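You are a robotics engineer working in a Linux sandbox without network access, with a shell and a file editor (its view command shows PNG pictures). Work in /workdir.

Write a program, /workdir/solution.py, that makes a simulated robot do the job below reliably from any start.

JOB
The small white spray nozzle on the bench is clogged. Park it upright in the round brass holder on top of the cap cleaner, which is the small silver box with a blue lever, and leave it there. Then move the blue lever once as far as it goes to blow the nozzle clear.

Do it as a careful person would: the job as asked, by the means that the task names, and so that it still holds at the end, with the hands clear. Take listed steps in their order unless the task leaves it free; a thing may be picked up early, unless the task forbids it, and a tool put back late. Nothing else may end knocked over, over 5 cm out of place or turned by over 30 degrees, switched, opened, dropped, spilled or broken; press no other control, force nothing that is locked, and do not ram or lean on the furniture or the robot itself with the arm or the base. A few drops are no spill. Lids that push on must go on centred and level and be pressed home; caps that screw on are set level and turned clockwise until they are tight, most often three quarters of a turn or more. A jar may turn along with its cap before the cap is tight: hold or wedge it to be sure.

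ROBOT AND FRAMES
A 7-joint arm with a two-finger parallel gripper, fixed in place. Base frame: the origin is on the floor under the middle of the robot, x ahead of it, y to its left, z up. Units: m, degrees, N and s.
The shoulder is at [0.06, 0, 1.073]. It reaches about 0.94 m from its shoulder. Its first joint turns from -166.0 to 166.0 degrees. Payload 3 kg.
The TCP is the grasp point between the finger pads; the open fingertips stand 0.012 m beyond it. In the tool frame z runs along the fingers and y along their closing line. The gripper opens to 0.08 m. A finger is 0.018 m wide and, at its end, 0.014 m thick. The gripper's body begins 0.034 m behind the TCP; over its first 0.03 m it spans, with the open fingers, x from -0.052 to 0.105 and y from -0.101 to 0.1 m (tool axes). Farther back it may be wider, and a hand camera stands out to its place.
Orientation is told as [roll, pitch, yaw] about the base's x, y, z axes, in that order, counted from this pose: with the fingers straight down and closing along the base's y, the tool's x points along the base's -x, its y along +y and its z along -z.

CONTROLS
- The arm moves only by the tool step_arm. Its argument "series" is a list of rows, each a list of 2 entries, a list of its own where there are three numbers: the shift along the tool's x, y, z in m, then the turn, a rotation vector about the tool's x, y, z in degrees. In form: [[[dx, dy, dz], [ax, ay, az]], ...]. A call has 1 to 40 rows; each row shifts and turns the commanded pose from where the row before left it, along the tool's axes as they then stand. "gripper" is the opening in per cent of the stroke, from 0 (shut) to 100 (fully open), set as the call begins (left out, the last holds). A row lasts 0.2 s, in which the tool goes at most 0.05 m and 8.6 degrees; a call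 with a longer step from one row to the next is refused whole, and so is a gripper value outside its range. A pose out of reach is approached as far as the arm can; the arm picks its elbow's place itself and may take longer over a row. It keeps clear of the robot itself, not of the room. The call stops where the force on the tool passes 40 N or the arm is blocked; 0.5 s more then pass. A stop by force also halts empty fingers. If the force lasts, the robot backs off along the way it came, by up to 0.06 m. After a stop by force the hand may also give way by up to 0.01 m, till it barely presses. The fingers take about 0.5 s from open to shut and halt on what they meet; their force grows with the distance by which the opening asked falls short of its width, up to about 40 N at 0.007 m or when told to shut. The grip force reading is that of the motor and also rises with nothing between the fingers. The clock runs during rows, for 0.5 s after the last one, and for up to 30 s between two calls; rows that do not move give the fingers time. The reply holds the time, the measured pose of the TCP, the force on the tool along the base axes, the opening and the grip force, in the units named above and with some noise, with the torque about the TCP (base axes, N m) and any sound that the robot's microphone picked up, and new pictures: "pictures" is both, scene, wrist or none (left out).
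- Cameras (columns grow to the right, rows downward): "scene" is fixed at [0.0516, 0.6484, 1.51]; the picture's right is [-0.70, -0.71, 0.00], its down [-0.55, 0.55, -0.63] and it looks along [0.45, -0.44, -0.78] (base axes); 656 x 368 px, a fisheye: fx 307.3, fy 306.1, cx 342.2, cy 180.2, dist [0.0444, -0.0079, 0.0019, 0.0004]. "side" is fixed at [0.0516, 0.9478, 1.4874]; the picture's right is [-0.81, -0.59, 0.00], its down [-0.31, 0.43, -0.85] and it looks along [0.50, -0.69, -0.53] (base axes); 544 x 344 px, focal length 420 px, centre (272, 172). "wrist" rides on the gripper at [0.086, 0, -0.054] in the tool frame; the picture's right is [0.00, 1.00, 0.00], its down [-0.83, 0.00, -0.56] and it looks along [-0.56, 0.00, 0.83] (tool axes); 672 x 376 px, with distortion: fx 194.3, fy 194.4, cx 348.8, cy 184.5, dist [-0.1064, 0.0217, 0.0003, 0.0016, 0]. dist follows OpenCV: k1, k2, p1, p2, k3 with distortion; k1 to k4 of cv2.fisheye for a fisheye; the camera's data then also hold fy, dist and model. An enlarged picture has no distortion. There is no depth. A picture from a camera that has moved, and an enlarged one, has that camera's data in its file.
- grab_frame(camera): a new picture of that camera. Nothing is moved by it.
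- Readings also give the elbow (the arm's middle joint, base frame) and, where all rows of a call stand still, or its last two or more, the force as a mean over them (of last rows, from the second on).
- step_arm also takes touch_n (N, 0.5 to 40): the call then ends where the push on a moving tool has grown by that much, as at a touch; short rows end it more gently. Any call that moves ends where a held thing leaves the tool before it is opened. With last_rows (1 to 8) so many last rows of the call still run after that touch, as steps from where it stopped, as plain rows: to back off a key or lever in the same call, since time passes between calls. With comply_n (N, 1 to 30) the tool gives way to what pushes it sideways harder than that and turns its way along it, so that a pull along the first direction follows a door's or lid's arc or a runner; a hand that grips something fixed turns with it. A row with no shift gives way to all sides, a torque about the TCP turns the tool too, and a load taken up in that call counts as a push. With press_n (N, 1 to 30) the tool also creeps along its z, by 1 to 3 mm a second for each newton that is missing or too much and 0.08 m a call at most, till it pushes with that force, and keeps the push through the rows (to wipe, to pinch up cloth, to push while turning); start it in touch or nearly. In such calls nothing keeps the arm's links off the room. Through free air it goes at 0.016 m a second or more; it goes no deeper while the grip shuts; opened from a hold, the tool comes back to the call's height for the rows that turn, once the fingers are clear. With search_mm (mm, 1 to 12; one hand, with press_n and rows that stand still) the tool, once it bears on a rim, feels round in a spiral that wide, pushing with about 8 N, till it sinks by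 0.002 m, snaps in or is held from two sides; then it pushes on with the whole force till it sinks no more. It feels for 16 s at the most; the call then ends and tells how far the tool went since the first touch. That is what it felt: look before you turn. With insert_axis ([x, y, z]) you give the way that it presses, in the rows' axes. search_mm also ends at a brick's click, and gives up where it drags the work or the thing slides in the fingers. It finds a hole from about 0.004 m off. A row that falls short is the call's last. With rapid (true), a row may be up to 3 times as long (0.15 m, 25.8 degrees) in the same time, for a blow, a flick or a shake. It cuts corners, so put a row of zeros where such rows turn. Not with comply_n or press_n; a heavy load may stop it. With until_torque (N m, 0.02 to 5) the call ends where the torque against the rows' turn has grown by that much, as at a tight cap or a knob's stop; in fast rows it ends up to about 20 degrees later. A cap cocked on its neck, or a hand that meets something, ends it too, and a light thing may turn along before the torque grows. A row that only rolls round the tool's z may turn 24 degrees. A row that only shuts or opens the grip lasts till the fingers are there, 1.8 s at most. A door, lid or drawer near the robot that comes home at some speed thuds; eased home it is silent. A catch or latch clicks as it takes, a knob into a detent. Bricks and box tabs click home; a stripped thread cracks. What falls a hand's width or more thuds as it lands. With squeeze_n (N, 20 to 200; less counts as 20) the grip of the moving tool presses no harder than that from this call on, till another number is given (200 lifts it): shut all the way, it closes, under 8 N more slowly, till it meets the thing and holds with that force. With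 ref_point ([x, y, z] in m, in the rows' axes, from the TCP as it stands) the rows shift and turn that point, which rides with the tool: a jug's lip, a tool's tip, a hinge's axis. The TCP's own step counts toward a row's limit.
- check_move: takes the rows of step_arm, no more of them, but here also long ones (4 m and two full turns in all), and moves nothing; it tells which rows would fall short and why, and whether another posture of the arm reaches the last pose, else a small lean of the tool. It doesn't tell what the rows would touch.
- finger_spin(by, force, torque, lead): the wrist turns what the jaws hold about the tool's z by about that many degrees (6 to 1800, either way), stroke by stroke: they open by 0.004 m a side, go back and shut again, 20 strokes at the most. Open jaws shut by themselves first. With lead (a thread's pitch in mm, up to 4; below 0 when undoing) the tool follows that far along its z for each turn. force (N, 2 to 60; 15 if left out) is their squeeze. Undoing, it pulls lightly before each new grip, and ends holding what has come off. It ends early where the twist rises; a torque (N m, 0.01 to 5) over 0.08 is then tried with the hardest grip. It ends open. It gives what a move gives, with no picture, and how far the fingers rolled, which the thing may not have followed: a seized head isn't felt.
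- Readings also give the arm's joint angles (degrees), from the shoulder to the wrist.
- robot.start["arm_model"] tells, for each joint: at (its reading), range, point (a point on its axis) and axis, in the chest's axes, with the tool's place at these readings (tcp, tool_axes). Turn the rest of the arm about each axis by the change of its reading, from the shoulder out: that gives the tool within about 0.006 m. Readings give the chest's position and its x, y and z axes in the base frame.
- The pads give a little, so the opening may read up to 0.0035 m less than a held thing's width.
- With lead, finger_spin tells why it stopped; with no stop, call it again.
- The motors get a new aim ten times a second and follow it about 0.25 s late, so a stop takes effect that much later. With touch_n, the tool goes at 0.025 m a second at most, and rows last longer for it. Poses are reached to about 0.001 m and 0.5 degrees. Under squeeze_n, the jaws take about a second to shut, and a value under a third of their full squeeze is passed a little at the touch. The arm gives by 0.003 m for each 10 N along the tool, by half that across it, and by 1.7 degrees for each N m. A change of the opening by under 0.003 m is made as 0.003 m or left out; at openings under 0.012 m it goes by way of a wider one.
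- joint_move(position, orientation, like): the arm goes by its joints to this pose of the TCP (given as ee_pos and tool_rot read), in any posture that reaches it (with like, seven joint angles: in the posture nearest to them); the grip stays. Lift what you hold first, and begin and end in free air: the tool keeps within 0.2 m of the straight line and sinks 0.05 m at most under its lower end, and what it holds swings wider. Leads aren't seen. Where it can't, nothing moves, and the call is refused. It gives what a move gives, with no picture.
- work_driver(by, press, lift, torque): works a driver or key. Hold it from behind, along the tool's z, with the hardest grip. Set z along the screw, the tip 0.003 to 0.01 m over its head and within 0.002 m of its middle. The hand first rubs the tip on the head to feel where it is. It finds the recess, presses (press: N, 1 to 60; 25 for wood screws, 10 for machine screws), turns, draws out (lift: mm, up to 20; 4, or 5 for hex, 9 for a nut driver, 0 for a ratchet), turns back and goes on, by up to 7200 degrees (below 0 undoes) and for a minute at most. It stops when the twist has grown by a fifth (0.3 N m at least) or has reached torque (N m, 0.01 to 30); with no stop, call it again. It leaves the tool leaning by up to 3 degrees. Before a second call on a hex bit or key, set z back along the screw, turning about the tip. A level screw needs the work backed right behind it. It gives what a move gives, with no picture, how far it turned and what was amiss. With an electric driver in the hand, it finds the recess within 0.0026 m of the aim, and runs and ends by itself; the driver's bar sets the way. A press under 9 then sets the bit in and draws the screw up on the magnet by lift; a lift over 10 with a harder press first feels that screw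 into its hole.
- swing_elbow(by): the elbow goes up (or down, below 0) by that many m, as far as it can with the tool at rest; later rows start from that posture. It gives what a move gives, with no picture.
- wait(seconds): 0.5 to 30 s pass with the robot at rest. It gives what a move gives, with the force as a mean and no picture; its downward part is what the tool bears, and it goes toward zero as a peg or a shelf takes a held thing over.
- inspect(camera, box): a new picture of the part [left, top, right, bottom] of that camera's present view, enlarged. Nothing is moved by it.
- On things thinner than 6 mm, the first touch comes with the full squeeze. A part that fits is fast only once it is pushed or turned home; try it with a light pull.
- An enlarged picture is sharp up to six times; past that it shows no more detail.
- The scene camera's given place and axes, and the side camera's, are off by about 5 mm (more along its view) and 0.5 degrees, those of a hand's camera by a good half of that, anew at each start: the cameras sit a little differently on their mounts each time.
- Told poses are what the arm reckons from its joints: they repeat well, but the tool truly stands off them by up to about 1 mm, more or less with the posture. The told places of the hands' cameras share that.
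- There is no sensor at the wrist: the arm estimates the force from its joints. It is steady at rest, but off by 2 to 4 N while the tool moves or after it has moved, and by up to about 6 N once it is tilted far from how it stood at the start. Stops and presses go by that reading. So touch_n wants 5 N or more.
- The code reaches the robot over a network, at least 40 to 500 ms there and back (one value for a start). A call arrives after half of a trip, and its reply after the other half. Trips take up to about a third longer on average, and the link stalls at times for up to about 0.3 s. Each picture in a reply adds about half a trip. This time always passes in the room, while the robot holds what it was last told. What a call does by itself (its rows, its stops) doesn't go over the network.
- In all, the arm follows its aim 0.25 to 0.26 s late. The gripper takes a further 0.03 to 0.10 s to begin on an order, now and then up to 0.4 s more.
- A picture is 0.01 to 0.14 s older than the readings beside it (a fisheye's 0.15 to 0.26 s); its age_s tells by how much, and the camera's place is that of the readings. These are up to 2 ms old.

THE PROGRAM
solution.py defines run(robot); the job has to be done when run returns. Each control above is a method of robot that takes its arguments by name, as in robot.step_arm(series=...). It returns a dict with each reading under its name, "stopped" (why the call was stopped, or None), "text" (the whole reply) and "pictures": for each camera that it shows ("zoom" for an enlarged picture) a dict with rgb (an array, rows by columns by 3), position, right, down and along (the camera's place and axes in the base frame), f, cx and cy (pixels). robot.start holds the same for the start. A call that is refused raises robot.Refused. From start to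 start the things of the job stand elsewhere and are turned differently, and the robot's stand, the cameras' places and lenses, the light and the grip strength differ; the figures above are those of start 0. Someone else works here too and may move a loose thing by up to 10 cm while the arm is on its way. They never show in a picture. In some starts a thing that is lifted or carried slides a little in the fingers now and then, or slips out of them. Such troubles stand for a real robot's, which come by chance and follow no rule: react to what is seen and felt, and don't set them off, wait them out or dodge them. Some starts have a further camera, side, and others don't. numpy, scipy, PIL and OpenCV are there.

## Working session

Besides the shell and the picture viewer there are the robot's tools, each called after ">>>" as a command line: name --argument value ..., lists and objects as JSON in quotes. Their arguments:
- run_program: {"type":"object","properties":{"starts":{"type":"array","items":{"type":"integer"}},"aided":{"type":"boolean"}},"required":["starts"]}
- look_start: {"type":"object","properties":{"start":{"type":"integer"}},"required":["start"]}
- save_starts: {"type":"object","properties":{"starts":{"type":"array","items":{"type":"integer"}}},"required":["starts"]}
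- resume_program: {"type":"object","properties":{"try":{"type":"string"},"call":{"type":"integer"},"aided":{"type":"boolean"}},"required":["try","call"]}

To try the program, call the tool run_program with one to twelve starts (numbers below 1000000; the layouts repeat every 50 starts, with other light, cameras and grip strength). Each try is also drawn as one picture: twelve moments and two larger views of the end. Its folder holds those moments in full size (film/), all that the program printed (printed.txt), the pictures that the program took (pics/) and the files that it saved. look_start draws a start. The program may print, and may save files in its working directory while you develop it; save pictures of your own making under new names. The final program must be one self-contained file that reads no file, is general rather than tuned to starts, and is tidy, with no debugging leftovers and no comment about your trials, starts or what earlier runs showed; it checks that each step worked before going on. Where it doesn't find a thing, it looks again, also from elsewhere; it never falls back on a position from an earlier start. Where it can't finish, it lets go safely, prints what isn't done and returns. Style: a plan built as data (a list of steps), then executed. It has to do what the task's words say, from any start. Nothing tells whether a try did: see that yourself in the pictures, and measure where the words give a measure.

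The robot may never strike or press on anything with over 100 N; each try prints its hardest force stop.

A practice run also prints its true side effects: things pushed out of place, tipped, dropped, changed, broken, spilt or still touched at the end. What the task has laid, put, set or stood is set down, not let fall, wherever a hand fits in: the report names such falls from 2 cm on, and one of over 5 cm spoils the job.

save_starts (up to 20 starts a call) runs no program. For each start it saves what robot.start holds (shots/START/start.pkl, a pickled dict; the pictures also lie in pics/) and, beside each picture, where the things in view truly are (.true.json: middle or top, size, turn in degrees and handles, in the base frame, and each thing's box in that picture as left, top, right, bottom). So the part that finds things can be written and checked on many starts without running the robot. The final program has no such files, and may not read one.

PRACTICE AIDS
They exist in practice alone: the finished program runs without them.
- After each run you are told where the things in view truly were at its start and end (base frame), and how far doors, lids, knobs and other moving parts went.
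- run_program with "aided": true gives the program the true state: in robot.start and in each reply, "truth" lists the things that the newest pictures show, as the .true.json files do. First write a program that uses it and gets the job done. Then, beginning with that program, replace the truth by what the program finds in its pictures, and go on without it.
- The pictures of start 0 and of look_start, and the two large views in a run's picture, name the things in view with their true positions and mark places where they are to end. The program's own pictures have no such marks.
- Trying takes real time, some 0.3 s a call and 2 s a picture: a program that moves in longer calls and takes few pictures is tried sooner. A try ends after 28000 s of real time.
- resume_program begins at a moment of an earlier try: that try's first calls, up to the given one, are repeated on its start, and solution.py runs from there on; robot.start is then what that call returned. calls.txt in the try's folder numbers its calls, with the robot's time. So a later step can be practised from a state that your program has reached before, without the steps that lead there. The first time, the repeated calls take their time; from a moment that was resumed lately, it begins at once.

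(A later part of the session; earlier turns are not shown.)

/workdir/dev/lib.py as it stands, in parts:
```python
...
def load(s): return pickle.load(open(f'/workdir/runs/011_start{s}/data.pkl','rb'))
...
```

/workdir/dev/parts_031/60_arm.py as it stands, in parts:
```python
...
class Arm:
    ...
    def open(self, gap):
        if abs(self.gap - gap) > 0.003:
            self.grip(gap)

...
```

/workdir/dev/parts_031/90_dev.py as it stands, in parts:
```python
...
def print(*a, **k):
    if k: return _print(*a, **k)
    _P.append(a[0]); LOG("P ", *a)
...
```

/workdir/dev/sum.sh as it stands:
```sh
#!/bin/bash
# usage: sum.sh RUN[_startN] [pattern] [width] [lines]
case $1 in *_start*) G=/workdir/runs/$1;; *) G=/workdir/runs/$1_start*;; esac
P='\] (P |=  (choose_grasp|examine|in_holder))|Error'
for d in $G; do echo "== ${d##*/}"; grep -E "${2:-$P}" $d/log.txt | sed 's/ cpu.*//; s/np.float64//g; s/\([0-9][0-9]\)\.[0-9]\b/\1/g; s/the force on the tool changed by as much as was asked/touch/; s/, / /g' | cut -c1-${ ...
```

```bash
cd /workdir; cat dev/parts/80_plan.py dev/parts/40_map.py dev/parts/30_cleaner.py dev/parts/90_dev.py
```

```text
# ---------------------------------------------------------------- the plan

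Step = namedtuple("Step", "aim action tries after_failure needless", defaults=[None])

PLAN = [
    Step("find the cap cleaner", Job.find_cleaner, 3, Job.find_cleaner),
    Step("map the bench", Job.map_bench, 3, Job.find_cleaner),
    Step("measure the holder", Job.measure_holder, 4, Job.map_bench),
    Step("find the nozzle", Job.find_nozzle, 5, Job.find_nozzle),
    Step("stand the nozzle where it can be taken", Job.present_nozzle, 12, Job.find_nozzle, lambda job: job.parked),
    Step("pick up the nozzle", Job.pick_up, 12, Job.find_nozzle, lambda job: job.parked),
    Step("park the nozzle in the holder", Job.park, 12, Job.find_nozzle, lambda job: job.parked),
    Step("see that the nozzle stands in the holder", Job.check_parked, 5, Job.find_nozzle),
    Step("move the lever once to its stop", Job.work_lever, 4, Job.work_lever, lambda job: job.lever_moved),
    Step("see that the nozzle has stayed in the holder", Job.check_parked, 3, Job.find_nozzle),
    Step("take the hand clear", Job.clear_hand, 3, Job.clear_hand),
]


def attempt(robot, job, aim, action):
    try:
        action(job)
    except (Trouble, robot.Refused, ValueError, cv2.error) as trouble:
        print(f"Could not {aim}: {trouble}.")
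        return False
    return True


def run(robot):
    job, index, tries_left = Job(robot), 0, [step.tries for step in PLAN]
    while index < len(PLAN) and min(tries_left) > 0:
        step = PLAN[index]
        if (step.needless and step.needless(job)) or attempt(robot, job, step.aim, step.action):
            index += 1
            continue
        tries_left[index] -= 1
        index = [other.action for other in PLAN].index(step.after_failure)
        any(attempt(robot, job, "let go safely", Job.let_go) for _ in range(3))
    if index < len(PLAN):
        if job.bench is not None:
            attempt(robot, job, "take the hand clear", Job.clear_hand)
        print("Not done: " + "; ".join(step.aim for step in PLAN[index:]) + ".")
    elif job.stop_felt:
        print("The nozzle stands in the holder and the lever has been moved once to its stop.")
    else:
        print("The nozzle stands in the holder. Not done: the lever was moved once, but its stop was not felt.")


# ---------------------------------------------------------------- the hand's shape
# A pose is (x, y, z, azimuth, tilt): the fingers close level, and lean from straight down toward the
# azimuth, with the camera on that side. The azimuth is not wrapped, as the last joint has stops.

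def tool_axes(poses):
    ahead, tilt = heading(poses[..., 3]), np.radians(poses[..., 4:5])
    x, z = ahead * np.cos(tilt) + UP * np.sin(tilt), ahead * np.sin(tilt) - UP * np.cos(tilt)
    return np.stack([x, np.cross(z, x), z], -1)


def shifted(pose, shift):
    return pose + np.r_[shift, 0, 0]


def spread(waypoints, step, turn=8.0):
    """Poses along straight lines through the waypoints, at most step (m) and turn (degrees) apart."""
    poses = [waypoints[0]]
    for a, b in zip(waypoints, waypoints[1:]):
        count = max(np.linalg.norm((b - a)[:3]) / step, np.linalg.norm((b - a)[3:]) / turn)
        poses += list(np.linspace(a, b, int(np.ceil(count)) + 1)[1:])
    return np.array(poses)


def effort(change):
    """About how far the parts of the hand move (m) in this change of pose."""
    return np.linalg.norm(change * (1, 1, 1, 0.0015, 0.002), axis=-1)


def fingertip_drop(tilt):
    """How far the lowest corner of the fingers hangs under the TCP."""
    return 0.008 * np.abs(np.sin(np.radians(tilt))) + 0.012 * np.cos(np.radians(tilt))


def hand_balls(gap):
    """Balls that fill the hand and what its fingers sweep as they close, in the tool frame: middles, radii and
    how much room each wants."""
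    def both(*offsets):
        openings = np.linspace(gap, 0, 1 + round(gap / 0.027))
        return [side * (opening / 2 + offset) for side in (-1, 1) for opening in openings for offset in offsets]

    camera = [(x, y, z) for x, z in ((0.094, -0.06), (0.082, -0.068), (0.1, -0.073)) for y in (-0.01, 0.01)]
    parts = [(lattice((-0.006, 0.006), both(0.003, 0.0105), (0.0085,)), 0.003, 0.25),
             (lattice((-0.005, 0.005), both(0.0095), (0,)), 0.005, 0.25),
             (lattice((-0.005, 0.005), both(0.011), (-0.012,)), 0.0065, 0.5),
             (lattice((-0.005, 0.005), both(0.008, 0.019), (-0.026,)), 0.007, 0.5),
             (lattice((-0.007, 0.007), np.linspace(-0.091, 0.091, 12), (-0.046,)), 0.012, 1),
             (lattice((0,), np.linspace(-0.08, 0.08, 9), (-0.064, -0.086)), 0.022, 1),
             (lattice((-0.041,), (-0.007, 0.007), (-0.055, -0.077)), 0.012, 1),
             (np.array(camera), 0.009, 1),
             (np.array([(0.038, 0, -0.095), (0.063, 0, -0.085), (0, 0.092, -0.1)]), 0.014, 1),
             (np.array([(0, -0.066, -0.13)]), 0.024, 1),
             (lattice((0,), (0,), np.linspace(-0.125, -0.265, 5)), 0.048, 1)]
    return (np.vstack([middles for middles, _, _ in parts]),
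            *(np.concatenate([np.full(len(part[0]), part[i]) for part in parts]) for i in (1, 2)))


# ---------------------------------------------------------------- the bench and what stands on it

CELL, WELL_SEEN = 0.005, 0.46
DISH, DISH_WALL, DISH_MARGIN = ((-0.065, -0.045, 0.0), (0.065, 0.045, 0.016)), 0.002, 0.002
TONES = np.array([BRIGHT, YELLOW, RUDDY], np.float32).T


def middle(stack):
    """The median along the first axis, leaving out masked values."""
    ordered = np.sort(stack, 0)
    count = np.isfinite(stack).sum(0, keepdims=True)
    return (np.take_along_axis(ordered, np.maximum(count - 1, 0) // 2, 0)[0]
            + np.take_along_axis(ordered, np.minimum(count // 2, len(stack) - 1), 0)[0]) / 2


def cleaner_distance(points):
    """Distances from points of the cleaner's frame to the cleaner."""
    boxes = [PLATE, HOUSING, GUARD, ((-0.011, -0.011, 0.06), (0.011, 0.011, CUP_RIM))]
    rods = [(PIVOT, PIVOT + 0.05 * lever_line(LEVER_REST), 0.007),
            (*(PIVOT + r * lever_line(LEVER_REST) for r in (GRIP_SPAN[0] + 0.007, GRIP_SPAN[1] - 0.007)), 0.0145)]
    distances = [np.linalg.norm(points - np.clip(points, low, high), axis=-1) for low, high in boxes]
    hub = points - PIVOT
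    distances.append(np.hypot(np.maximum(np.hypot(hub[..., 1], hub[..., 2]) - 0.018, 0),
                              np.maximum(np.abs(hub[..., 0] + 0.003) - 0.017, 0)))
    for a, b, radius in rods:
        along = np.clip((points - a) @ (b - a) / ((b - a) @ (b - a)), 0, 1)
        distances.append(np.linalg.norm(points - a - along[..., None] * (b - a), axis=-1) - radius)
    return np.min(distances, 0)


def dish_distance(points):
    """Distances from points of the dish's frame to its wall."""
    beyond = np.abs(points[..., :2]) - DISH[1][:2] + DISH_WALL
    across = np.abs(np.linalg.norm(np.maximum(beyond, 0), axis=-1) + np.minimum(beyond.max(-1), 0))
    return np.hypot(across, np.maximum(points[..., 2] - DISH[1][2] + DISH_WALL, 0)) - DISH_WALL - DISH_MARGIN


class Bench:
    """The room over the bench, in the cleaner's frame, as wide views from many places show it."""

    LOW = np.array([-0.75, -0.45, 0.0])
    SHAPE = (300, 170, 54)

    def __init__(self, pose):
        self.origin, self.yaw = pose[:3], pose[3]
        self.axes = level_axes(self.yaw)
        self.cells = self.LOW + CELL * lattice(range(self.SHAPE[0]), range(self.SHAPE[1]), [0]).reshape(
            *self.SHAPE[:2], 3)
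        self.to_cleaner = self.layers(cleaner_distance, self.cells)
        self.front = self.bare = self.filled = self.to_known = self.distances = None
        self.snags = []

    def layers(self, distance, cells):
        return np.dstack([distance(cells + (k + 0.5) * CELL * UP) for k in range(self.SHAPE[2])])

    def world(self, local):
        return self.origin + np.asarray(local) @ self.axes

    def local(self, points):
        return (points - self.origin) @ self.axes.T

    def measure(self, views):
        """Map what stands here: all from the bench up that no view sees the bench top through, and
        all of a strong colour that the views agree on. At the bench's far ends thin things go unseen,
        so the room over what stands there counts as taken."""
        images = [view.without_hand(view.logs(0.7) @ TONES) for view in views]

        def level(height):
            points = self.world(self.cells + height * UP)
            return np.array([sample(image, view.project(points)) for view, image in zip(views, images)])

        tops = level(0.0)
        near = between(self.cells[..., :2], (-0.3, -0.2), (0.3, 0.2))
        gains = np.nan_to_num(middle((tops - middle(tops))[:, near].swapaxes(0, 1)))
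        gains += middle(middle(tops - gains[:, None, None])[near])
        images = [image - gain for image, gain in zip(images, gains)]
        tops = level(0.0)
        steps = np.minimum(np.abs(tops[:, :, 2:] - tops[:, :, :-2]) @ (1, 2, 2), 0.5)
        edge = np.nanmean(middle(steps)[np.abs(self.cells[:, 0, 0]) < 0.4], 0)
        self.front = self.cells[0, 1 + np.nanargmax(edge * (self.cells[0, 1:-1, 1] < -0.2)), 1]
        wooden = between(tops, (-0.5, -0.05, -0.06), (0.3, 0.25, 0.2))
        bare = self.bare_parts(tops)
        self.bare = (bare.sum(0) >= 2) & (self.cells[..., 1] > self.front)
        masks = np.stack([bare, bare | ndimage.binary_opening(wooden, np.ones((1, 2, 2)))], -1).astype(np.float32)

        through = np.zeros((2, *self.SHAPE), np.uint8)
        solid = np.zeros(self.SHAPE, bool)
        for k in range(self.SHAPE[2]):
            for view, mask in zip(views, masks):
                eye = (self.local(view.eye) - self.LOW) / CELL
                grow = eye[2] / max(eye[2] - k - 0.5, 0.1)
                warp = np.array([[grow, 0, eye[1] * (1 - grow)], [0, grow, eye[0] * (1 - grow)]])
                through[..., k] += np.moveaxis(cv2.warpAffine(
                    mask, warp, self.SHAPE[1::-1], flags=cv2.INTER_LINEAR | cv2.WARP_INVERSE_MAP), -1, 0) > 0.9
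            tones = level((k + 0.5) * CELL)
            usual, seen = middle(tones), np.isfinite(tones[..., 0]).sum(0)
            alike = between(np.abs(tones - usual), -1, (0.45, 0.3, 0.2)).sum(0)
            strong = ~between(usual, (-0.6, -0.45, -0.2), (9, 0.45, 0.5))
            solid[..., k] = (through[0, ..., k] == 0) & strong & (alike >= np.maximum(4, 0.7 * seen))

        labels, _ = ndimage.label(solid, np.ones((3, 3, 3)))
        solid &= np.bincount(labels.ravel())[labels] >= 12
        grown = ndimage.binary_dilation(solid, np.ones((3, 3, 1))) & (through[0] <= 0.25 * len(views))
        solid[..., 10:] = ndimage.binary_dilation(solid | grown, np.ones((1, 1, 5)))[..., 10:]
        for k in range(self.SHAPE[2] - 2, -1, -1):
            solid[..., k] |= solid[..., k + 1] & (through[0, ..., k] <= 0.25 * len(views))
        unseen = np.cumprod(through[1] == 0, 2, dtype=bool)
        self.filled = solid | (unseen & unseen[..., 1:2])
        self.filled[self.cells[..., 1] < self.front + 0.015] = False
        around_plate = np.array(PLATE)[:, :2] + ((-0.018, -0.018), (0.018, 0.008))
        self.filled[between(self.cells[..., :2], *around_plate)] = False
        labels, _ = ndimage.label(self.filled, np.ones((3, 3, 3)))
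        self.filled &= np.isin(labels, labels[..., :8])
        far_and_tall = self.filled[..., 14] & (np.abs(self.cells[..., 0]) > WELL_SEEN)
        self.filled[ndimage.binary_dilation(far_and_tall, np.ones((3, 3)), 4), 18:45] = True
        self.to_known = self.to_cleaner
        dish = self.find_dish(views, middle(level(0.01)))
        if dish is not None:
            own = (self.world(self.cells) - dish[:3]) @ level_axes(dish[3]).T
            self.filled[between(np.abs(own) - DISH[1], -1, 0.012) & ~self.filled[..., 13:].any(-1)] = False
            self.to_known = np.minimum(self.to_cleaner, self.layers(dish_distance, own))
        self.vacate(self.origin)

    def find_dish(self, views, tones):
        """The pose of the shallow pale dish, or None; tones is a map of the colours just over the bench top."""
        pale = np.nan_to_num(tones @ (0.3, -1, 0), nan=-1, posinf=-1, neginf=-1).astype(np.float32)
        edge, out = (np.pad(part, ((0, 0), (0, 1))) for part in outline(box_corners(*DISH)[:, :2], 22)[:2])
        probes = np.vstack([edge + step * out for step in (-0.003, -0.009, 0.003, 0.009)])

        def score(poses):
            inside, outside = np.split(sample(pale, (placed(probes, poses) - self.LOW)[..., 1::-1] / CELL), 2, 1)
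            return np.tanh((inside - outside) / 0.15).mean(1)

        def fit(part):
            guess, _ = search_grid(score, part[np.argmax(score(part))], (0.012, 0.012, 0, 12), (7, 7, 2, 7), 2)
            pose, shares = fit_outlines(views, lambda pose, _: [(placed(box_corners(*DISH), pose), -YELLOW, 48)],
                                        np.r_[self.world(guess[:3]), self.yaw + guess[3]], (0.02, 0.02, 0.001, 10),
                                        (0.008, 0.005, 0.003, 0.002))
            return pose, np.median(shares)

        poses = lattice(np.arange(-0.45, 0.45, 0.01), np.arange(self.front, 0.15, 0.01), (0,), range(0, 180, 10))
        pose, share = max(map(fit, np.array_split(poses, 5)), key=lambda found: found[1])
        return pose if share > 0.45 else None

    def bare_parts(self, tops):
        """For each view, the cells at which it shows the bare bench top, paint stains included."""
        tops[~between(tops, (-0.7, -0.3, -0.2), (0.5, 0.35, 0.4))] = np.nan
        tops[(tops[..., 0] > 0.1) & (tops[..., 1] < -0.2)] = np.nan
        usual = middle(tops)
        alike = between(np.abs(tops - usual), -1, (0.13, 0.06, 0.045))
        steady = alike.sum(0) >= np.maximum(2, 0.5 * np.isfinite(tops[..., 0]).sum(0))
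        wood = ndimage.binary_opening(steady & (usual[..., 1] > -0.06), np.ones((3, 3)))
        stained = ndimage.distance_transform_edt(~wood) * CELL < 0.05
        return ndimage.binary_opening(alike & steady & stained, np.ones((1, 2, 2)))

    def vacate(self, place):
        """Take the nozzle at this place out of the map."""
        self.filled[np.linalg.norm((self.cells - self.local(place))[..., :2], axis=-1) < 0.015, :8] = False
        self.distances = np.minimum(ndimage.distance_transform_edt(~self.filled) * CELL, self.to_known)

    def distance(self, points):
        """How far these points are from the cleaner and all else that stands on the bench."""
        index = (self.local(points) - self.LOW) / CELL - (0, 0, 0.5)
        return ndimage.map_coordinates(self.distances, np.moveaxis(index, -1, 0), order=1, mode="nearest")

    def room(self, poses, gap, load=None):
        """The free room around the hand at each pose; load is the middle of a held nozzle in the tool frame.
        Near a pose at which the hand has snagged there is less room than the map shows."""
        middles, radii, wants = hand_balls(gap)
        if load is not None:
            middles, radii, wants = np.vstack([middles, load]), np.r_[radii, 0.009], np.r_[wants, 0.4]
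        points = poses[..., None, :3] + middles @ tool_axes(poses).swapaxes(-1, -2)
        over = np.where(wants == 1, 2 * (points[..., 2] - self.origin[2] - radii) + 0.008, 1)
        room = np.minimum((self.distance(points) - radii) / wants, over).min(-1)
        return room - sum(0.01 * np.exp(-(effort(wrap(poses - snag)) / 0.03) ** 2) for snag in self.snags)

    def in_sight(self, eyes, place):
        """Whether nothing stands between each eye and the place."""
        lengths = np.linalg.norm(eyes - place, axis=-1, keepdims=True)
        shares = np.minimum(np.linspace(0.025, 0.22, 26) / lengths, 1)
        return self.distance(place + (eyes - place)[..., None, :] * shares[..., None]).min(-1) > 0.007


# ---------------------------------------------------------------- the cap cleaner
# Its own frame: the origin lies on the bench under the holder, x runs along the lever's axle
# toward the lever, y toward the clear guard at the back, z up.

PLATE = ((-0.0735, -0.0635, 0.0), (0.0735, 0.104, 0.006))
PLATE_BOLTS = lattice((-0.064, 0.064), (-0.055, 0.093), (0.011,))
HOUSING = ((-0.037, -0.037, 0.0), (0.037, 0.074, 0.060))
GUARD = ((-0.045, 0.053, 0.060), (0.045, 0.062, 0.152))
CUP_RADIUS, CUP_RIM = 0.0143, 0.071
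PIVOT = np.array([0.056, 0.040, 0.040])
GRIP_SPAN = (0.05, 0.15)
LEVER_REST, LEVER_TRAVEL = 30.0, 35.0

YELLOW = np.array([0.5, 0.5, -1.0])
BLUE = np.array([-1.0, 0.0, 1.0])
RED = np.array([1.0, -0.5, -0.5])
RUDDY = np.array([1.0, -1.0, 0.0])
BRIGHT = np.ones(3) / 3


def lever_line(angle):
    """The lever's direction at this angle from upright, in the cleaner's frame."""
    return np.array([0.0, -np.sin(np.radians(angle)), np.cos(np.radians(angle))])


def lever_grip(angle):
    line = lever_line(angle)
    return np.vstack([ring(PIVOT + r * line, line, radius) for r, radius in
                      ((GRIP_SPAN[0], 0.0125), (GRIP_SPAN[1] - 0.002, 0.014), (GRIP_SPAN[1], 0.012))])


def box_corners(low, high):
    return lattice(*zip(low, high))


def placed(points, poses):
    """Points of the cleaner's frame in the base frame, for poses (x, y, z, yaw)."""
    poses = np.asarray(poses, float)[..., None, :]
    along = heading(poses[..., 3])
    return poses[..., :3] + points[:, :1] * along + points[:, 1:2] * np.cross(UP, along) + points[:, 2:] * UP


def blobs(image, sizes, count):
    """The pixels at which the image has its strongest spots of these sizes."""
    spots = np.max([ndimage.gaussian_filter(image, s) - ndimage.gaussian_filter(image, 2.2 * s) for s in sizes], 0)
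    rows, columns = np.nonzero(spots == ndimage.maximum_filter(spots, 9))
    return np.c_[columns, rows][np.argsort(-spots[rows, columns])[:count]]


def spot_cleaner(views):
    """A rough pose of the cleaner in wide views, and how well they show it (0 to 1 for each view)."""
    rim = [(x, y, np.sign(x), 0) for x in (-0.073, 0.073) for y in (-0.04, -0.01, 0.02, 0.05, 0.08)]
    rim = np.array(rim + [(x, y, 0, np.sign(y)) for x in (-0.045, -0.015, 0.015, 0.045) for y in (-0.062, 0.105)])
    groups = [ring(CUP_RIM * UP, UP, 0.006, 4),
              np.array([(x, y, 0.06) for x in (-0.024, 0.024) for y in (-0.024, 0, 0.03)] + [(0, 0.03, 0.06)]),
              np.c_[rim[:, :2] - 0.01 * rim[:, 2:], np.full(len(rim), 0.006)],
              np.c_[rim[:, :2] + 0.01 * rim[:, 2:], np.zeros(len(rim))],
              PIVOT + np.linspace(0.065, 0.13, 5)[:, None] * lever_line(LEVER_REST)]
    cuts = np.cumsum([len(group) for group in groups])[:-1]
    images = [view.logs(0.8) for view in views]

    def score(poses):
        points = placed(np.vstack(groups), poses)
        total = np.zeros(len(poses))
        for view, image in zip(views, images):
            pixels = view.project(points)
            cup, top, plate, bench, lever = np.split(sample(image, pixels), cuts, 1)
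            grey = np.median(top @ YELLOW, 1)
            total += (np.clip(((cup @ YELLOW).mean(1) - grey) / 0.7, 0.35, 1)
                      * np.clip(1.3 - np.abs(top @ YELLOW) / 0.4, 0, 1).mean(1)
                      * np.clip(np.tanh(2 * (bench - plate) @ BRIGHT).mean(1), 0, 1)
                      * np.clip((lever @ BLUE - 0.2) / 0.5, 0, 1).mean(1)
                      * view.holds(pixels[:, 0]))
        return total

    found = []
    for view, image in zip(views, images):
        for colour, anchor in ((YELLOW, groups[0].mean(0)), (BLUE, groups[-1].mean(0))):
            pixels = blobs(image @ colour, (1.5, 2.5, 4), 25)
            places = np.vstack([view.on_level(pixels, view.eye[2] - drop) for drop in np.geomspace(0.15, 0.75, 15)])
            poses = np.vstack([np.c_[places - placed(anchor[None], [0, 0, 0, yaw]), np.full(len(places), yaw)]
                               for yaw in range(0, 360, 12)])
            found += [search_grid(score, pose, (0.015, 0.015, 0.02, 10), (5, 5, 5, 5), 4)
                      for pose in poses[np.argsort(-score(poses))[:3]]]
    return max(found, key=lambda item: item[1])


def fit_cleaner(views, pose, turning):
    """The cleaner's pose from its plate and lever, what the camera is turned by (about turning degrees
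    at most), and the share of the outlines that was found."""
    parts = [(box_corners(*PLATE), -BRIGHT, 72), (lever_grip(LEVER_REST), BLUE, 40)]

    def model(values, view):
        back = view.axes.T @ Rotation.from_rotvec(values[4:], degrees=True).as_matrix() @ view.axes
        return [(view.tcp + (placed(corners, values[:4]) - view.tcp) @ back, colour, count)
                for corners, colour, count in parts]

    values, shares = fit_outlines(views, model, [*pose, 0, 0, 0], [0.03, 0.03, 0.03, 10] + [turning] * 3,
                                  (0.012, 0.008, 0.005, 0.003, 0.002, 0.0015), faint=0.15)
    return values[:4], values[4:], np.mean(shares)


def fit_cup(view, rim):
    """The middle of the holder's rim in a view from straight above, and the share of it that was found."""
    values, shares = fit_outlines([view], lambda xy, _: [(ring(np.r_[xy, rim[2]], UP, CUP_RADIUS), YELLOW, 48)],
                                  rim[:2], (0.01, 0.01), (0.005, 0.002, 0.001), faint=0.15)
    return np.r_[values, rim[2]], shares[0][0]


# ================= development tail
import pickle, time, traceback
_L = open("log.txt", "w")
_T = {}
_REC = []
_S = {"t": 0}
np.set_printoptions(precision=4, suppress=True, linewidth=200)
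def LOG(*a):
    print(f"[{_S['t']:6.1f}]", *a, file=_L, flush=True)
def _mm(v): return (np.asarray(v) * 1e3).round(1).tolist()
class _Robot:
    def __init__(s, r):
        s.r = r; s.start = r.start; s.Refused = r.Refused; s.n = 0; s.truth(r.start)
    def truth(s, rep):
        t = rep.get("truth")
        if t:
            _T.update({x["name"]: x for x in (t if isinstance(t, list) else t["things"])})
    def __getattr__(s, name):
        def call(**kw):
            rep = getattr(s.r, name)(**kw); s.n += 1; s.truth(rep); _S["t"] = rep.get("time_s", _S["t"])
            if name == "check_move":
                if "fall short" in rep["text"]: LOG("   chk", rep["text"][:160])
            elif name in ("swing_elbow", "joint_move"):
                LOG("   swing", name, kw.get("by"), rep["ee_pos"], rep["tool_rot"], rep["joint angles"], rep["stopped"] or "")
            elif name == "step_arm":
                o = {k: v for k, v in kw.items() if k not in ("series", "pictures")}
                LOG("   call", s.n, len(kw["series"]), o, rep["ee_pos"], rep["tool_rot"], "F", rep["wrist_force"], "gap", rep["finger_gap"], rep["joint angles"], rep["stopped"] or "",
                    *[l for l in rep["text"].split("\n") if "heard" in l or "short" in l])
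            elif name == "wait":
                LOG("   wait F", rep["wrist_force"], {k: v for k, v in _T.get("cap cleaner air lever", {}).items() if "turn" in k or "angle" in k or "at" == k})
            elif rep.get("pictures"):
                p = dict(list(rep["pictures"].values())[0]); p["rgb"] = cv2.imencode(".png", np.asarray(p["rgb"], np.uint8))[1]
                _REC.append(dict(n=s.n, tag=_S.get("tag"), pic=p, mount=_S["job"].arm.mount.copy(), truth=_T.get("clogged nozzle")))
                LOG("   pic", len(_REC) - 1, name)
            return rep
        return call
def _wrap(owner, name, show=None):
    f = owner[name] if isinstance(owner, dict) else getattr(owner, name)
    def g(*a, **k):
        old = _S.get("tag"); t = time.process_time()
        if owner is Job: _S["tag"] = name; _S["job"] = a[0]; LOG(">", name)
        try:
            r = f(*a, **k)
        except Trouble as e:
            LOG("! ", name, e); raise
        finally:
            _S["tag"] = old
        if show:
            try: LOG("= ", name, show(r, *a), f"cpu {time.process_time() - t:.1f}")
            except Exception as e: LOG("= ", name, "??", e)
        return r
    if isinstance(owner, dict): owner[name] = g
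    else: setattr(owner, name, g)
    return f, g
def _tn(c):
    t = _T.get("clogged nozzle")
    return f"err{_mm(c - t['centre'])}t{t.get('tilt')}" if t else ""
def _loc(p): return _mm(_S["job"].bench.local(p[:3]))
def _pose(p): j = _S["job"]; return _loc(p), round(p[3] - j.bench.yaw) % 360, round(p[4])
G = globals()
_wrap(G, "spot_cleaner", lambda r, *a: r)
_wrap(G, "fit_cleaner", lambda r, *a: r)
_wrap(G, "camera_shift", lambda r, *a: r)
_wrap(G, "fit_cup", lambda r, v, rim: (_mm(r[0] - rim), r[1], _mm(r[0] - _T["cap cleaner spigot"]["top"]) if "cap cleaner spigot" in _T else ""))
_wrap(G, "find_pose", lambda r, *a: [(_loc(c), ax.round(2).tolist(), round(float(m), 2), _tn(c)) for c, ax, m in r])
_wrap(G, "find_outlet", lambda r, *a: {k: (round(float(v[0]), 2), None if v[1] is None else v[1].round(1).tolist()) for k, v in zip((1, -1), r)})
_wrap(Planner, "way", lambda r, s, g: (_pose(r[-1]), "room", _mm(s.room(r[[0, -1]])), _mm(s.rate(r[None])[1]), "z", [int(_loc(p)[2]) for p in r]))
_wrap(Bench, "find_dish", lambda r, s, *a: (_mm(s.local(r[:3])), r[3], _T.get("clogged caps dish", {}).get("centre"), r))
_map = {}
for _n, _sh in dict(find_cleaner=None, map_bench=lambda r, j: (j.bench.front, j.cleaner), measure_holder=None, find_nozzle=None, present_nozzle=None, pick_up=None, park=None,
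                    check_parked=None, work_lever=None, clear_hand=None, let_go=None, take=None, drag=None, set_down=None, look_round=None, survey=None,
                    in_holder=lambda r, j: r and (_loc(r.centre), _tn(r.centre)), examine=lambda r, j, p, *a: (_loc(p), r and (_loc(r.centre), r.top.round(2).tolist())),
                    white_things=lambda r, *a: [np.round(_loc(p)).astype(int).tolist() for p in r[:6]],
                    choose_grasp=lambda r, j: (_pose(r.pose), int(r.moves), 'gap', _mm(r.gap), 'room', _mm(j.bench.room(r.pose, r.gap)), round(float(r.cost), 2)),
                    check_place=lambda r, j: (_mm(r - j.nozzle.centre), _tn(r)),
                    check_load=lambda r, j: (_mm(j.load.centre), _tn(j.arm.pose[:3] + j.arm.axes @ j.load.centre)),
                    lower_and_release=lambda r, *a: r).items():
    _f, _g = _wrap(Job, _n, _sh); _map[_f] = _g
PLAN = [s._replace(action=_map[s.action], after_failure=_map[s.after_failure]) for s in PLAN]
_fit = fit_nozzle
def fit_nozzle(views, *a):
    r = _fit(views, *a)
    if len(views) == 1: LOG("   fit1", r[1].round(2), round(r[2], 2))
    return r
_match = match_nozzle
def match_nozzle(view, c, axes, span):
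    r = _match(view, c, axes, span)
    if len(axes) == 1: LOG("   match1", round(r[0][0], 2))
    return r
_run = run
_print = print
_P = []
def print(*a, **k):
    if k: return _print(*a, **k)
    _P.append(a[0]); LOG("P ", *a)
def run(robot):
    try:
        _run(_Robot(robot))
    except Exception:
        traceback.print_exc(); traceback.print_exc(file=_L); _L.flush()
    j = _S["job"]
    _print(_S["t"], len(_P) - 1, _P[-1][-30:] if _P else "")
    pickle.dump(dict(rec=_REC, cleaner=j.cleaner, rim=j.rim, truth=_T, filled=None if j.bench is None else np.packbits(j.bench.filled)), open("data.pkl", "wb"))
```

```bash
cd /workdir; cat dev/t_touch.py; cat dev/lib.py; ls runs | tail -30; ls runs/032_start47 runs/032_start48; cat dev/ed.py
```

```text
from ref import *
import re
def touches(run):
    d=pickle.load(open(f'/workdir/runs/{run}/data.pkl','rb'));R=Ref(d['cleaner']);B=bench_of(d);tag=''
    for l in open(f'/workdir/runs/{run}/log.txt'):
        if '] > ' in l: tag=l.split('> ')[1].strip()
        if ' call ' in l and 'stopped' in l and tag not in('work_lever',):
            g=re.findall(r'\[([^\]]*)\]',l);f=lambda s:np.array([float(x) for x in s.split(',')])
            ee,rot=f(g[1]),f(g[2]);gap=float(re.search(r'gap ([\d.]+)',l)[1])
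            ax=Rotation.from_euler('xyz',rot,degrees=True).as_matrix()@np.diag([-1,1,-1])
            m,r,w=hand_balls(gap);P=ee+m@ax.T;q=R.distance(P)-r;k=q.argmin();b=B.distance(P)-r;kb=b.argmin()
            print(run,g[0],tag,(R.local(ee)*1e3).round(),round(rot[2]+180-R.yaw)%360,round(rot[1]),'ref',round(q[k]*1e3,1),(m[k]*1e3).round(),'at',(R.local(P[k])*1e3).round(),'map',round(b[kb]*1e3,1),(m[kb]*1e3).round(),'F',g[3])
for r in sys.argv[1:]: touches(r)
import glob, pickle, json, sys, numpy as np, cv2, time
np.set_printoptions(precision=4,suppress=True,linewidth=170)
for f in sorted(glob.glob('/workdir/dev/parts/[0-8]*.py')): exec(compile(open(f).read(),f,'exec'))
SURV=[0,1,5,7,9,16,21,28,29,39]
def load(s): return pickle.load(open(f'/workdir/runs/011_start{s}/data.pkl','rb'))
def truth(rep): return {t['name']:t for t in (rep['truth'] if isinstance(rep['truth'],list) else rep['truth']['things'])}
def alltruth(data):
    T={}
    for tag,r in data:
        if r.get('truth'): T.update(truth(r))
    return T
def pic(rep): return rep['pictures'].get('zoom') or rep['pictures']['wrist']
def draw(view,parts,col=(0,255,0),im=None,k=1):
    im=cv2.resize(view.rgb,None,fx=k,fy=k,interpolation=cv2.INTER_CUBIC) if im is None else im
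    for c in parts:
        h=cv2.convexHull(((view.project(c[0] if isinstance(c,tuple) else c)+.5)*k-.5).astype(np.float32))
        cv2.polylines(im,[(h*16).astype(np.int32)],True,col,1,cv2.LINE_AA,4)
    return im
def mont(ims,cols,out='/tmp/m.png',sc=1):
    ims=[cv2.resize(i,None,fx=sc,fy=sc,interpolation=cv2.INTER_AREA if sc<1 else cv2.INTER_CUBIC) if sc!=1 else i for i in ims]
    ims=[np.dstack([i]*3) if i.ndim==2 else i for i in ims]
    h=max(i.shape[0] for i in ims);w=max(i.shape[1] for i in ims)
    W=np.zeros((h*((len(ims)+cols-1)//cols),w*cols,3),np.uint8)
    for k,i in enumerate(ims): W[h*(k//cols):h*(k//cols)+i.shape[0],w*(k%cols):w*(k%cols)+i.shape[1]]=i
    cv2.imwrite(out,W[...,::-1])
def crop(view,im,P,w,k=1):
    u,v=((view.project(np.array(P))+.5)*k).astype(int);im=cv2.copyMakeBorder(im,w*3,w*3,w*3,w*3,0);return im[max(v+2*w,0):v+4*w,max(u+2*w,0):u+4*w].copy()
def frame_of(T):
    sp=np.array(T['cap cleaner spigot']['top']);a=np.radians(T['cap cleaner spigot']['yaw']+90);U=np.array([np.cos(a),np.sin(a),0])
    U2=np.array(T['cap cleaner air lever']['axis'])
    if U@U2<0.9: U=U2/np.linalg.norm(U2)
    return np.array([sp[0],sp[1],.88]),U,np.cross(UP,U)
def jet(x): return cv2.applyColorMap(np.clip(np.nan_to_num(x)*255,0,255).astype(np.uint8),cv2.COLORMAP_TURBO)[...,::-1]
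def top(a): return np.ascontiguousarray(a.swapaxes(0,1)[::-1])
def mount_of(D): return np.r_[camera_shift([pic(r) for t,r in D[:4]],.08)[0],0,0,0]
def run_data(name):
    d=pickle.load(open(glob.glob(f'/workdir/runs/{name}/data.pkl')[0],'rb'))
    for r in d['rec']:
        r['pic']['rgb']=cv2.imdecode(r['pic']['rgb'],1); r['view']=View(r['pic'],r['mount'])
    return d
def bench_of(d):
    B=Bench(d['cleaner']);B.filled=np.unpackbits(d['filled'])[:np.prod(B.SHAPE)].reshape(B.SHAPE).astype(bool);B.front=-.243;B.vacate(B.origin);return B
def label(im,t): im=np.ascontiguousarray(im);cv2.putText(im,str(t),(4,24),0,.8,(255,0,255),2);return im
class Fake:
    def __init__(s,n): s.start=pickle.load(open(f'/workdir/shots/{n%50}/start.pkl','rb'))
def job_of(name,n,ee,rot,q,gap=.026):
    d=run_data(name);j=Job(Fake(n));j.cleaner=d['cleaner'];j.rim=d['rim'];j.bench=bench_of(d)
    j.arm.note({'ee_pos':ee,'tool_rot':rot,'joint angles':q,'finger_gap':gap,'wrist_force':[0,0,0]},j.arm.unwrap(rot[2]+180,np.array(ee)));return j
029_start188
029_start211
029_start229
029_start235
029_start238
029_start285
030_start304
030_start305
030_start307
030_start312
030_start318
030_start319
030_start321
030_start326
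030_start328
030_start329
030_start335
030_start338
031_start40
031_start41
031_start42
031_start43
031_start44
031_start45
031_start46
031_start47
031_start48
031_start49
032_start47
032_start48
runs/032_start47:
calls.txt
data.pkl
film
film.png
log.txt
pics
printed.txt
solution.py

runs/032_start48:
calls.txt
data.pkl
film
film.png
log.txt
pics
printed.txt
solution.py
def ed(p,*pairs):
    p='/workdir/dev/parts/'+p;s=open(p).read()
    for a,b in zip(pairs[::2],pairs[1::2]):
        if isinstance(a,tuple):
            assert s.count(a[0])==1,(a[0],s.count(a[0]));i=s.index(a[0]);j=s.index(a[1],i+1) if a[1] else len(s);s=s[:i]+b+s[j:]
        else:
            assert s.count(a)==1,(a,s.count(a));s=s.replace(a,b)
    open(p,'w').write(s)
```

```bash
cd /workdir; cat dev/ref.py; cd dev; python3 t_touch.py 032_start48 030_start329; cd ..; head -40 runs/032_start47/log.txt | cut -c1-220
```

```text
from lib import *
# reference geometry for offline checks only
CYL=[(u,-.16,r,z0,z1) for u in(-.22,-.30) for r,z0,z1 in((.025,0,.112),(.019,.112,.121),(.014,.121,.141),(.005,.141,.162))]
CYL+=[(-.24,.04,.055,0,.06),(-.24,.04,.045,.06,.078),(-.24,.04,.031,.078,.11),(-.5,-.14,.027,0,.09),(-.6,-.12,.035,0,.08)]
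BOX=[((-.312,-.045,0),(-.168,.108,.006)),((-.288,-.04,0),(-.192,0,.045)),((-.278,-.062,.02),(-.264,-.04,.033)),((-.72,.0,0),(-.38,.3,.006)),((-.72,.07,0),(-.40,.3,.37)),((.19,.062,0),(.53,.26,.008)),((.28,.095,0),(.5,.22,.22))]
ROD=[((.24,.15,.07),(.47,.15,.07),.062),((.03,.074,.03),(.05,.115,.02),.005),((.05,.115,.02),(.12,.15,.03),.005),((.12,.15,.03),(.18,.15,.07),.005),((-.5,-.14,0),(-.5,-.09,.21),.008),((-.5,-.14,0),(-.53,-.18,.21),.008)]
def ref_dist(P):
    d=[cleaner_distance(P)]
    for u,v,r,a,b in CYL:
        q=np.hypot(P[...,0]-u,P[...,1]-v)-r;h=np.maximum(P[...,2]-b,a-P[...,2]-(a==0));d.append(np.minimum(np.maximum(q,h),0)+np.hypot(np.maximum(q,0),np.maximum(h,0)))
    for lo,hi in BOX: d.append(np.linalg.norm(P-np.clip(P,lo,hi),axis=-1))
    for a,b,r in ROD:
        a,b=np.array(a),np.array(b);t=np.clip((P-a)@(b-a)/((b-a)@(b-a)),0,1);d.append(np.linalg.norm(P-a-t[...,None]*(b-a),axis=-1)-r)
    return np.min(d,0)
class Ref(Bench):
    def distance(s,p): return ref_dist(s.local(p))
def ref_parts():
    o=[np.vstack([ring(np.array([u,v,z]),UP,r) for z in(a,b)]) for u,v,r,a,b in CYL]+[box_corners(*b) for b in BOX+[GUARD,HOUSING]]
    for a,b,r in ROD+[(PIVOT-(.02,0,0),PIVOT+(.012,0,0),.015)]: a,b=np.array(a),np.array(b);o.append(np.vstack([ring(c,unit(b-a),r) for c in(a,b)]))
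    return o
if __name__=='__main__':
    CAL=pickle.load(open('cal.pkl','rb'));ims=[]
    for s,ks in((29,(6,14,16)),(1,(5,10,16))):
        D=load(s);mo,pose=CAL[s];B=Bench(pose);W=[View(pic(r),mo) for t,r in D if 'wrist' in r['pictures']]
        for k in ks:
            v=W[k];im=draw(v,[B.world(c) for c in ref_parts() if v.holds(v.project(B.world(c)),-60).all()],k=2.4);ims.append(crop(v,im,B.world([-.25,-.03,.03] if s==29 else [.12,.07,.03]),310,2.4))
    mont(ims,3)
[   0.0] > find_cleaner
[   2.1]    call 1 7 {} [0.3211, 0.2302, 1.2627] [0.0, -0.1, -18.5] F [1.6, -0.5, 1.0] gap 0.08 [28.7, -37.0, 8.6, 124.7, 5.1, 92.0, 54.2] 
[   2.1]    pic 0 grab_frame
[   5.9]    call 3 12 {} [0.3211, 0.2306, 1.2626] [0.1, 0.1, 41.5] F [0.9, 0.0, 0.5] gap 0.08 [43.9, -36.4, -1.7, 124.7, -0.9, 91.7, 1.0] 
[   5.9]    pic 1 grab_frame
[   9.7]    call 5 12 {} [0.3212, 0.2307, 1.2624] [-0.1, 0.0, 101.2] F [0.6, -0.7, 1.5] gap 0.08 [58.8, -37.5, -11.5, 124.7, -7.0, 92.1, -51.9] 
[   9.7]    pic 2 grab_frame
[   9.7] =  camera_shift (array([-0.0021, -0.0024,  0.0045]), 0.6393170356750488) cpu 0.3
[   9.7] =  spot_cleaner (array([  0.0857,   0.7391,   0.8807, 318.9531]), 0.5893538195508595) cpu 1.5
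[  16.4]    call 7 18 {} [-0.0271, 0.6094, 1.2017] [-0.1, 0.0, 49.0] F [0.8, 0.0, 0.9] gap 0.08 [73.8, 11.3, 27.6, 86.2, -5.4, 83.9, 52.5] 
[  16.4]    pic 3 grab_frame
[  16.4]    pic 4 inspect
[  16.4] =  spot_cleaner (array([  0.0781,   0.747 ,   0.8864, 315.8281]), 0.6469366896075506) cpu 0.4
[  16.4] =  fit_cleaner (array([  0.085 ,   0.7476,   0.8824, 314.9923]), array([-0.0079,  0.0176,  0.012 ]), np.float64(0.7232211472811523)) cpu 0.2
[  16.4] =  fit_cleaner (array([  0.0849,   0.7476,   0.8824, 314.9897]), array([-0.0079,  0.0182,  0.0124]), np.float64(0.741958299168834)) cpu 0.2
[  16.4] =  fit_cleaner (array([  0.085 ,   0.7476,   0.8823, 315.0021]), array([-0.0072,  0.0174,  0.0119]), np.float64(0.7364323682991076)) cpu 0.1
[  16.4] =  fit_cleaner (array([  0.085 ,   0.7476,   0.8824, 314.9785]), array([-0.0075,  0.0184,  0.0125]), np.float64(0.7228545213187183)) cpu 0.2
[  16.4] > map_bench
[  16.4] > survey
[  21.7]    call 10 12 {} [0.1983, 0.3945, 1.2022] [0.0, -0.1, 45.4] F [0.0, 0.5, 0.7] gap 0.08 [62.1, -25.9, 7.0, 125.5, 3.0, 80.1, 22.5] 
[  21.7]    pic 5 grab_frame
[  25.6]    call 12 12 {} [0.0435, 0.5504, 1.2018] [0.0, -0.1, 44.9] F [1.4, -0.2, 0.3] gap 0.08 [67.8, -2.4, 23.4, 101.9, 0.9, 80.3, 46.1] 
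[  25.6]    pic 6 grab_frame
[  25.6]    pic 7 inspect
[  28.9]    call 15 7 {} [-0.0877, 0.6028, 1.203] [0.1, 0.4, 44.8] F [0.8, 0.1, 0.9] gap 0.08 [76.8, 12.8, 30.9, 84.5, -6.2, 84.6, 62.9] 
[  28.9]    pic 8 grab_frame
[  28.9]    pic 9 inspect
[  32.4]    call 18 7 {} [-0.1603, 0.5789, 1.2029] [0.1, -0.1, 44.8] F [0.0, 0.5, -0.5] gap 0.08 [81.4, 12.7, 33.8, 85.1, -7.1, 84.2, 70.5] 
[  32.4]    pic 10 grab_frame
[  39.2]    call 20 27 {} [-0.0811, 0.6863, 1.2019] [0.2, 20.2, -134.7] F [0.0, 1.0, -0.1] gap 0.08 [72.5, 26.6, 46.2, 74.1, -38.2, 81.0, -106.6] 
[  39.2]    pic 11 grab_frame
[  42.0]    call 22 7 {} [0.0072, 0.6977, 1.2025] [-0.3, 19.8, -135.0] F [-0.6, 0.7, 0.1] gap 0.08 [63.4, 24.1, 45.7, 77.6, -35.0, 76.3, -114.2] 
[  42.0]    pic 12 grab_frame
[  42.0]    pic 13 inspect
[  45.4]    call 25 7 {} [0.1274, 0.6619, 1.2027] [0.1, 19.9, -135.1] F [-1.1, 0.0, -0.2] gap 0.08 [47.4, 13.4, 45.5, 90.8, -25.9, 67.4, -126.4] 
[  45.4]    pic 14 grab_frame
[  45.4]    pic 15 inspect
[  48.7]    call 28 7 {} [0.2543, 0.5354, 1.2021] [0.1, 19.9, -135.2] F [0.4, 0.1, -0.7] gap 0.08 [33.8, -11.5, 35.7, 115.4, -2.1, 56.0, -153.9] 
[  48.7]    pic 16 grab_frame
[  53.0]    call 30 12 {} [0.0542, 0.7383, 1.2026] [-0.2, 29.6, -175.1] F [1.4, 0.7, 1.5] gap 0.08 [89.1, 51.4, 34.6, 28.0, -57.9, 107.3, -88.4]  out of reach, approached as far as the arm can: row 10 (row 10: the arm isTraceback (most recent call last):
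  File "/workdir/dev/t_touch.py", line 13, in <module>
    for r in sys.argv[1:]: touches(r)
                           ~~~~~~~^^^
  File "/workdir/dev/t_touch.py", line 4, in touches
    d=pickle.load(open(f'/workdir/runs/{run}/data.pkl','rb'));R=Ref(d['cleaner']);B=bench_of(d);tag=''
                                                                                    ~~~~~~~~^^^
  File "/workdir/dev/lib.py", line 42, in bench_of
    B=Bench(d['cleaner']);B.filled=np.unpackbits(d['filled'])[:np.prod(B.SHAPE)].reshape(B.SHAPE).astype(bool);B.front=-.243;B.vacate(B.origin);return B
                                                                                                                             ~~~~~~~~^^^^^^^^^^
  File "/workdir/dev/parts/40_map.py", line 217, in vacate
    self.distances = np.minimum(ndimage.distance_transform_edt(~self.filled) * CELL, self.to_known)
                     ~~~~~~~~~~^^^^^^^^^^^^^^^^^^^^^^^^^^^^^^^^^^^^^^^^^^^^^^^^^^^^^^^^^^^^^^^^^^^^
TypeError: '<=' not supported between instances of 'float' and 'NoneType'
```

```bash
cd /workdir; cat dev/tab2.py; ls shots | wc -l; python3 - <<'E'
import json,glob,pickle,numpy as np
for s in range(50):
    f=glob.glob(f'shots/{s}/**/*.true.json',recursive=True)
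    T={}
    for x in f:
        j=json.load(open(x)); j=j if isinstance(j,list) else j['things']
        T.update({t['name']:t for t in j})
    if not f: print(s,'none'); continue
    st=pickle.load(open(f'shots/{s}/start.pkl','rb'))
    sp=T.get('cap cleaner spigot')
    ch=np.array(st['chest position'])
    if sp:
        p=np.array(sp['top'])-ch-[.06,0,0]
        print(s,'r %.2f b %4d yaw %4d dz %.2f'%(np.hypot(*p[:2]),np.degrees(np.arctan2(p[1],p[0])),sp['yaw'],p[2]),end=' | ' if s%2==0 else '\n')
E
```

```text
import json,pickle,glob,numpy as np
allT={}
for s in range(40):
    st=pickle.load(open(f'shots/{s}/start.pkl','rb'))
    T={}
    for c in ['scene','side','wrist']:
        for t in json.load(open(f'shots/{s}/pics/000_{c}.true.json'))['things']: T.setdefault(t['name'],t)
    o=np.array(T['cap cleaner spigot']['top'])*[1,1,0];U=np.array(T['cap cleaner air lever']['axis']);U/=np.linalg.norm(U);V=np.cross([0,0,1],U)
    L=lambda p:np.round([(np.array(p)-o)@U,(np.array(p)-o)@V,p[2]],3)
    print(s,'noz',L(T['clogged nozzle']['centre'])[:2],'shoulder',L([.06,0,0])[:2],'tcp',L(st['ee_pos']),'scenecam',L(st['pictures']['scene']['position']),'dish',L(T['clogged caps dish']['centre'])[:2] if 'clogged caps dish' in T else '')
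    for k,t in T.items():
        if 'clogged' not in k and 'cleaner' not in k: allT.setdefault(k,set()).add((tuple(np.round(L(t.get('centre',t.get('top'))),2).tolist()),tuple(t.get('size',()))))
for k,v in allT.items(): print(k,v)
40
0 r 0.68 b   63 yaw -135 dz -0.13 | 1 r 0.59 b   66 yaw -135 dz -0.13
2 r 0.62 b   60 yaw -135 dz -0.13 | 3 r 0.57 b   61 yaw -135 dz -0.13
4 r 0.59 b   66 yaw -135 dz -0.13 | 5 r 0.65 b   65 yaw  -90 dz -0.13
6 r 0.57 b   61 yaw -135 dz -0.13 | 7 r 0.62 b   60 yaw -135 dz -0.13
8 r 0.62 b   60 yaw -135 dz -0.13 | 9 r 0.65 b   15 yaw -180 dz -0.13
10 r 0.62 b   60 yaw -135 dz -0.13 | 11 r 0.67 b   59 yaw -135 dz -0.13
12 r 0.67 b   59 yaw -135 dz -0.13 | 13 r 0.68 b   63 yaw -135 dz -0.13
14 r 0.53 b    7 yaw  180 dz -0.13 | 15 r 0.57 b   61 yaw -135 dz -0.13
16 r 0.56 b   56 yaw -135 dz -0.13 | 17 r 0.60 b  -37 yaw  135 dz -0.13
18 r 0.67 b   59 yaw -135 dz -0.13 | 19 r 0.61 b   55 yaw -135 dz -0.13
20 r 0.64 b   10 yaw  180 dz -0.13 | 21 r 0.53 b    7 yaw -180 dz -0.13
22 r 0.66 b   54 yaw -135 dz -0.13 | 23 r 0.67 b   59 yaw -135 dz -0.13
24 r 0.62 b   60 yaw -135 dz -0.13 | 25 r 0.63 b   64 yaw -135 dz -0.13
26 r 0.59 b   11 yaw  180 dz -0.13 | 27 r 0.62 b   60 yaw -135 dz -0.13
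28 r 0.67 b  -62 yaw   90 dz -0.13 | 29 r 0.62 b   60 yaw -135 dz -0.13
30 r 0.66 b   54 yaw -135 dz -0.13 | 31 r 0.67 b   59 yaw -135 dz -0.13
32 r 0.62 b   60 yaw -135 dz -0.13 | 33 r 0.67 b   59 yaw -135 dz -0.13
34 r 0.67 b   59 yaw -135 dz -0.13 | 35 r 0.54 b   12 yaw -180 dz -0.13
36 r 0.63 b   64 yaw -135 dz -0.13 | 37 r 0.59 b   66 yaw -135 dz -0.13
38 r 0.62 b   60 yaw -135 dz -0.13 | 39 r 0.60 b  -37 yaw  135 dz -0.13
40 none
41 none
42 none
43 none
44 none
45 none
46 none
47 none
48 none
49 none
```

```bash
cd /workdir/dev; sed -i 's/B.front=-.243;B.vacate/B.front=-.243;B.to_known=B.to_cleaner;B.vacate/' lib.py; python3 t_touch.py 032_start48 030_start329; cd ..; sed -n 40,44p runs/032_start47/log.txt | cut -c1-420; cat runs/032_start47/printed.txt | head; dev/sum.sh 032_start48
```

```text
032_start48  119.9 take [-306.  -55.   36.] 240 -10 ref -1.6 [ -6. -30.   8.] at [-277.  -63.   28.] map 6.5 [ -6. -38.   8.] F -0.2, 2.3, 0.9
032_start48  194.1 lower_and_release [-2. -2. 86.] 46 33 ref 1.4 [ -6. -10.   8.] at [-9.  5. 75.] map 1.4 [ -6. -10.   8.] F -0.1, 3.0, 3.1
030_start329  132.8 take [-317.  -74.   36.] 96 1 ref -1.7 [ 6. 50.  8.] at [-267.  -63.   28.] map 4.0 [ 6. 50.  8.] F 1.1, -0.7, 0.6
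030_start329  191.8 lower_and_release [ -30. -149.   18.] 245 0 ref 61.1 [-41.   7. -55.] at [ -19. -109.   73.] map 61.1 [-41.   7. -55.] F 0.4, -0.2, 1.4
030_start329  240.3 lower_and_release [ 0. -1. 84.] 46 35 ref -0.2 [-6. 10.  8.] at [ 7. -7. 74.] map -0.2 [-6. 10.  8.] F 1.1, 1.2, 1.7
[  53.0]    call 30 12 {} [0.0542, 0.7383, 1.2026] [-0.2, 29.6, -175.1] F [1.4, 0.7, 1.5] gap 0.08 [89.1, 51.4, 34.6, 28.0, -57.9, 107.3, -88.4]  out of reach, approached as far as the arm can: row 10 (row 10: the arm is stretched; short by 0.015 m and 2.0 degrees)
[  53.0] !  survey the pose is out of reach
[  53.0] !  map_bench the pose is out of reach
[  53.0] P  Could not map the bench: the pose is out of reach.
[  53.0] > let_go
175.3 3 e holder; take the hand clear.
== 032_start48
[  73] =  examine ([-290 -64 11] ([-291 -63 7.0] [0.0 0.0 1.0]))
[  73] =  choose_grasp (([-317 -54 17] 250 0) 1 'gap' 80 'room' 5.8 1.39)
[  99] =  choose_grasp (([-303 -56 18] 240 -10) 1 'gap' 54 'room' 4.9 1.49)
[ 122] P  Could not stand the nozzle where it can be taken: stopped in row 9: touch.
[ 134] =  examine ([-291 -63 7.0] None)
[ 164] =  examine ([-345 -72 11] ([-342 -73 6.9] [0.0 0.0 1.0]))
[ 164] =  choose_grasp (([-342 -73 19] 255 25) 0 'gap' 26 'room' 16 0.32)
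[ 200] =  in_holder ([-0.4 -0.7 72] 'err[0.7 -0.5 2.6]t0')
[ 250] =  in_holder ([-0.5 -0.8 72] 'err[0.6 -0.5 2.6]t0')
[ 254] P  The nozzle stands in the holder and the lever has been moved once to its stop.
```

>>> save_starts --starts '[40,41,42,43,44,45,46,47,48,49]'

```text
shots/40: start.pkl, pics/000_scene.true.json, pics/000_wrist.true.json, pics/000_side.true.json
shots/41: start.pkl, pics/000_scene.true.json, pics/000_wrist.true.json, pics/000_side.true.json
shots/42: start.pkl, pics/000_scene.true.json, pics/000_wrist.true.json, pics/000_side.true.json
shots/43: start.pkl, pics/000_scene.true.json, pics/000_wrist.true.json, pics/000_side.true.json
shots/44: start.pkl, pics/000_scene.true.json, pics/000_wrist.true.json, pics/000_side.true.json
shots/45: start.pkl, pics/000_scene.true.json, pics/000_wrist.true.json, pics/000_side.true.json
shots/46: start.pkl, pics/000_scene.true.json, pics/000_wrist.true.json, pics/000_side.true.json
shots/47: start.pkl, pics/000_scene.true.json, pics/000_wrist.true.json, pics/000_side.true.json
shots/48: start.pkl, pics/000_scene.true.json, pics/000_wrist.true.json, pics/000_side.true.json
shots/49: start.pkl, pics/000_scene.true.json, pics/000_wrist.true.json, pics/000_side.true.json
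```

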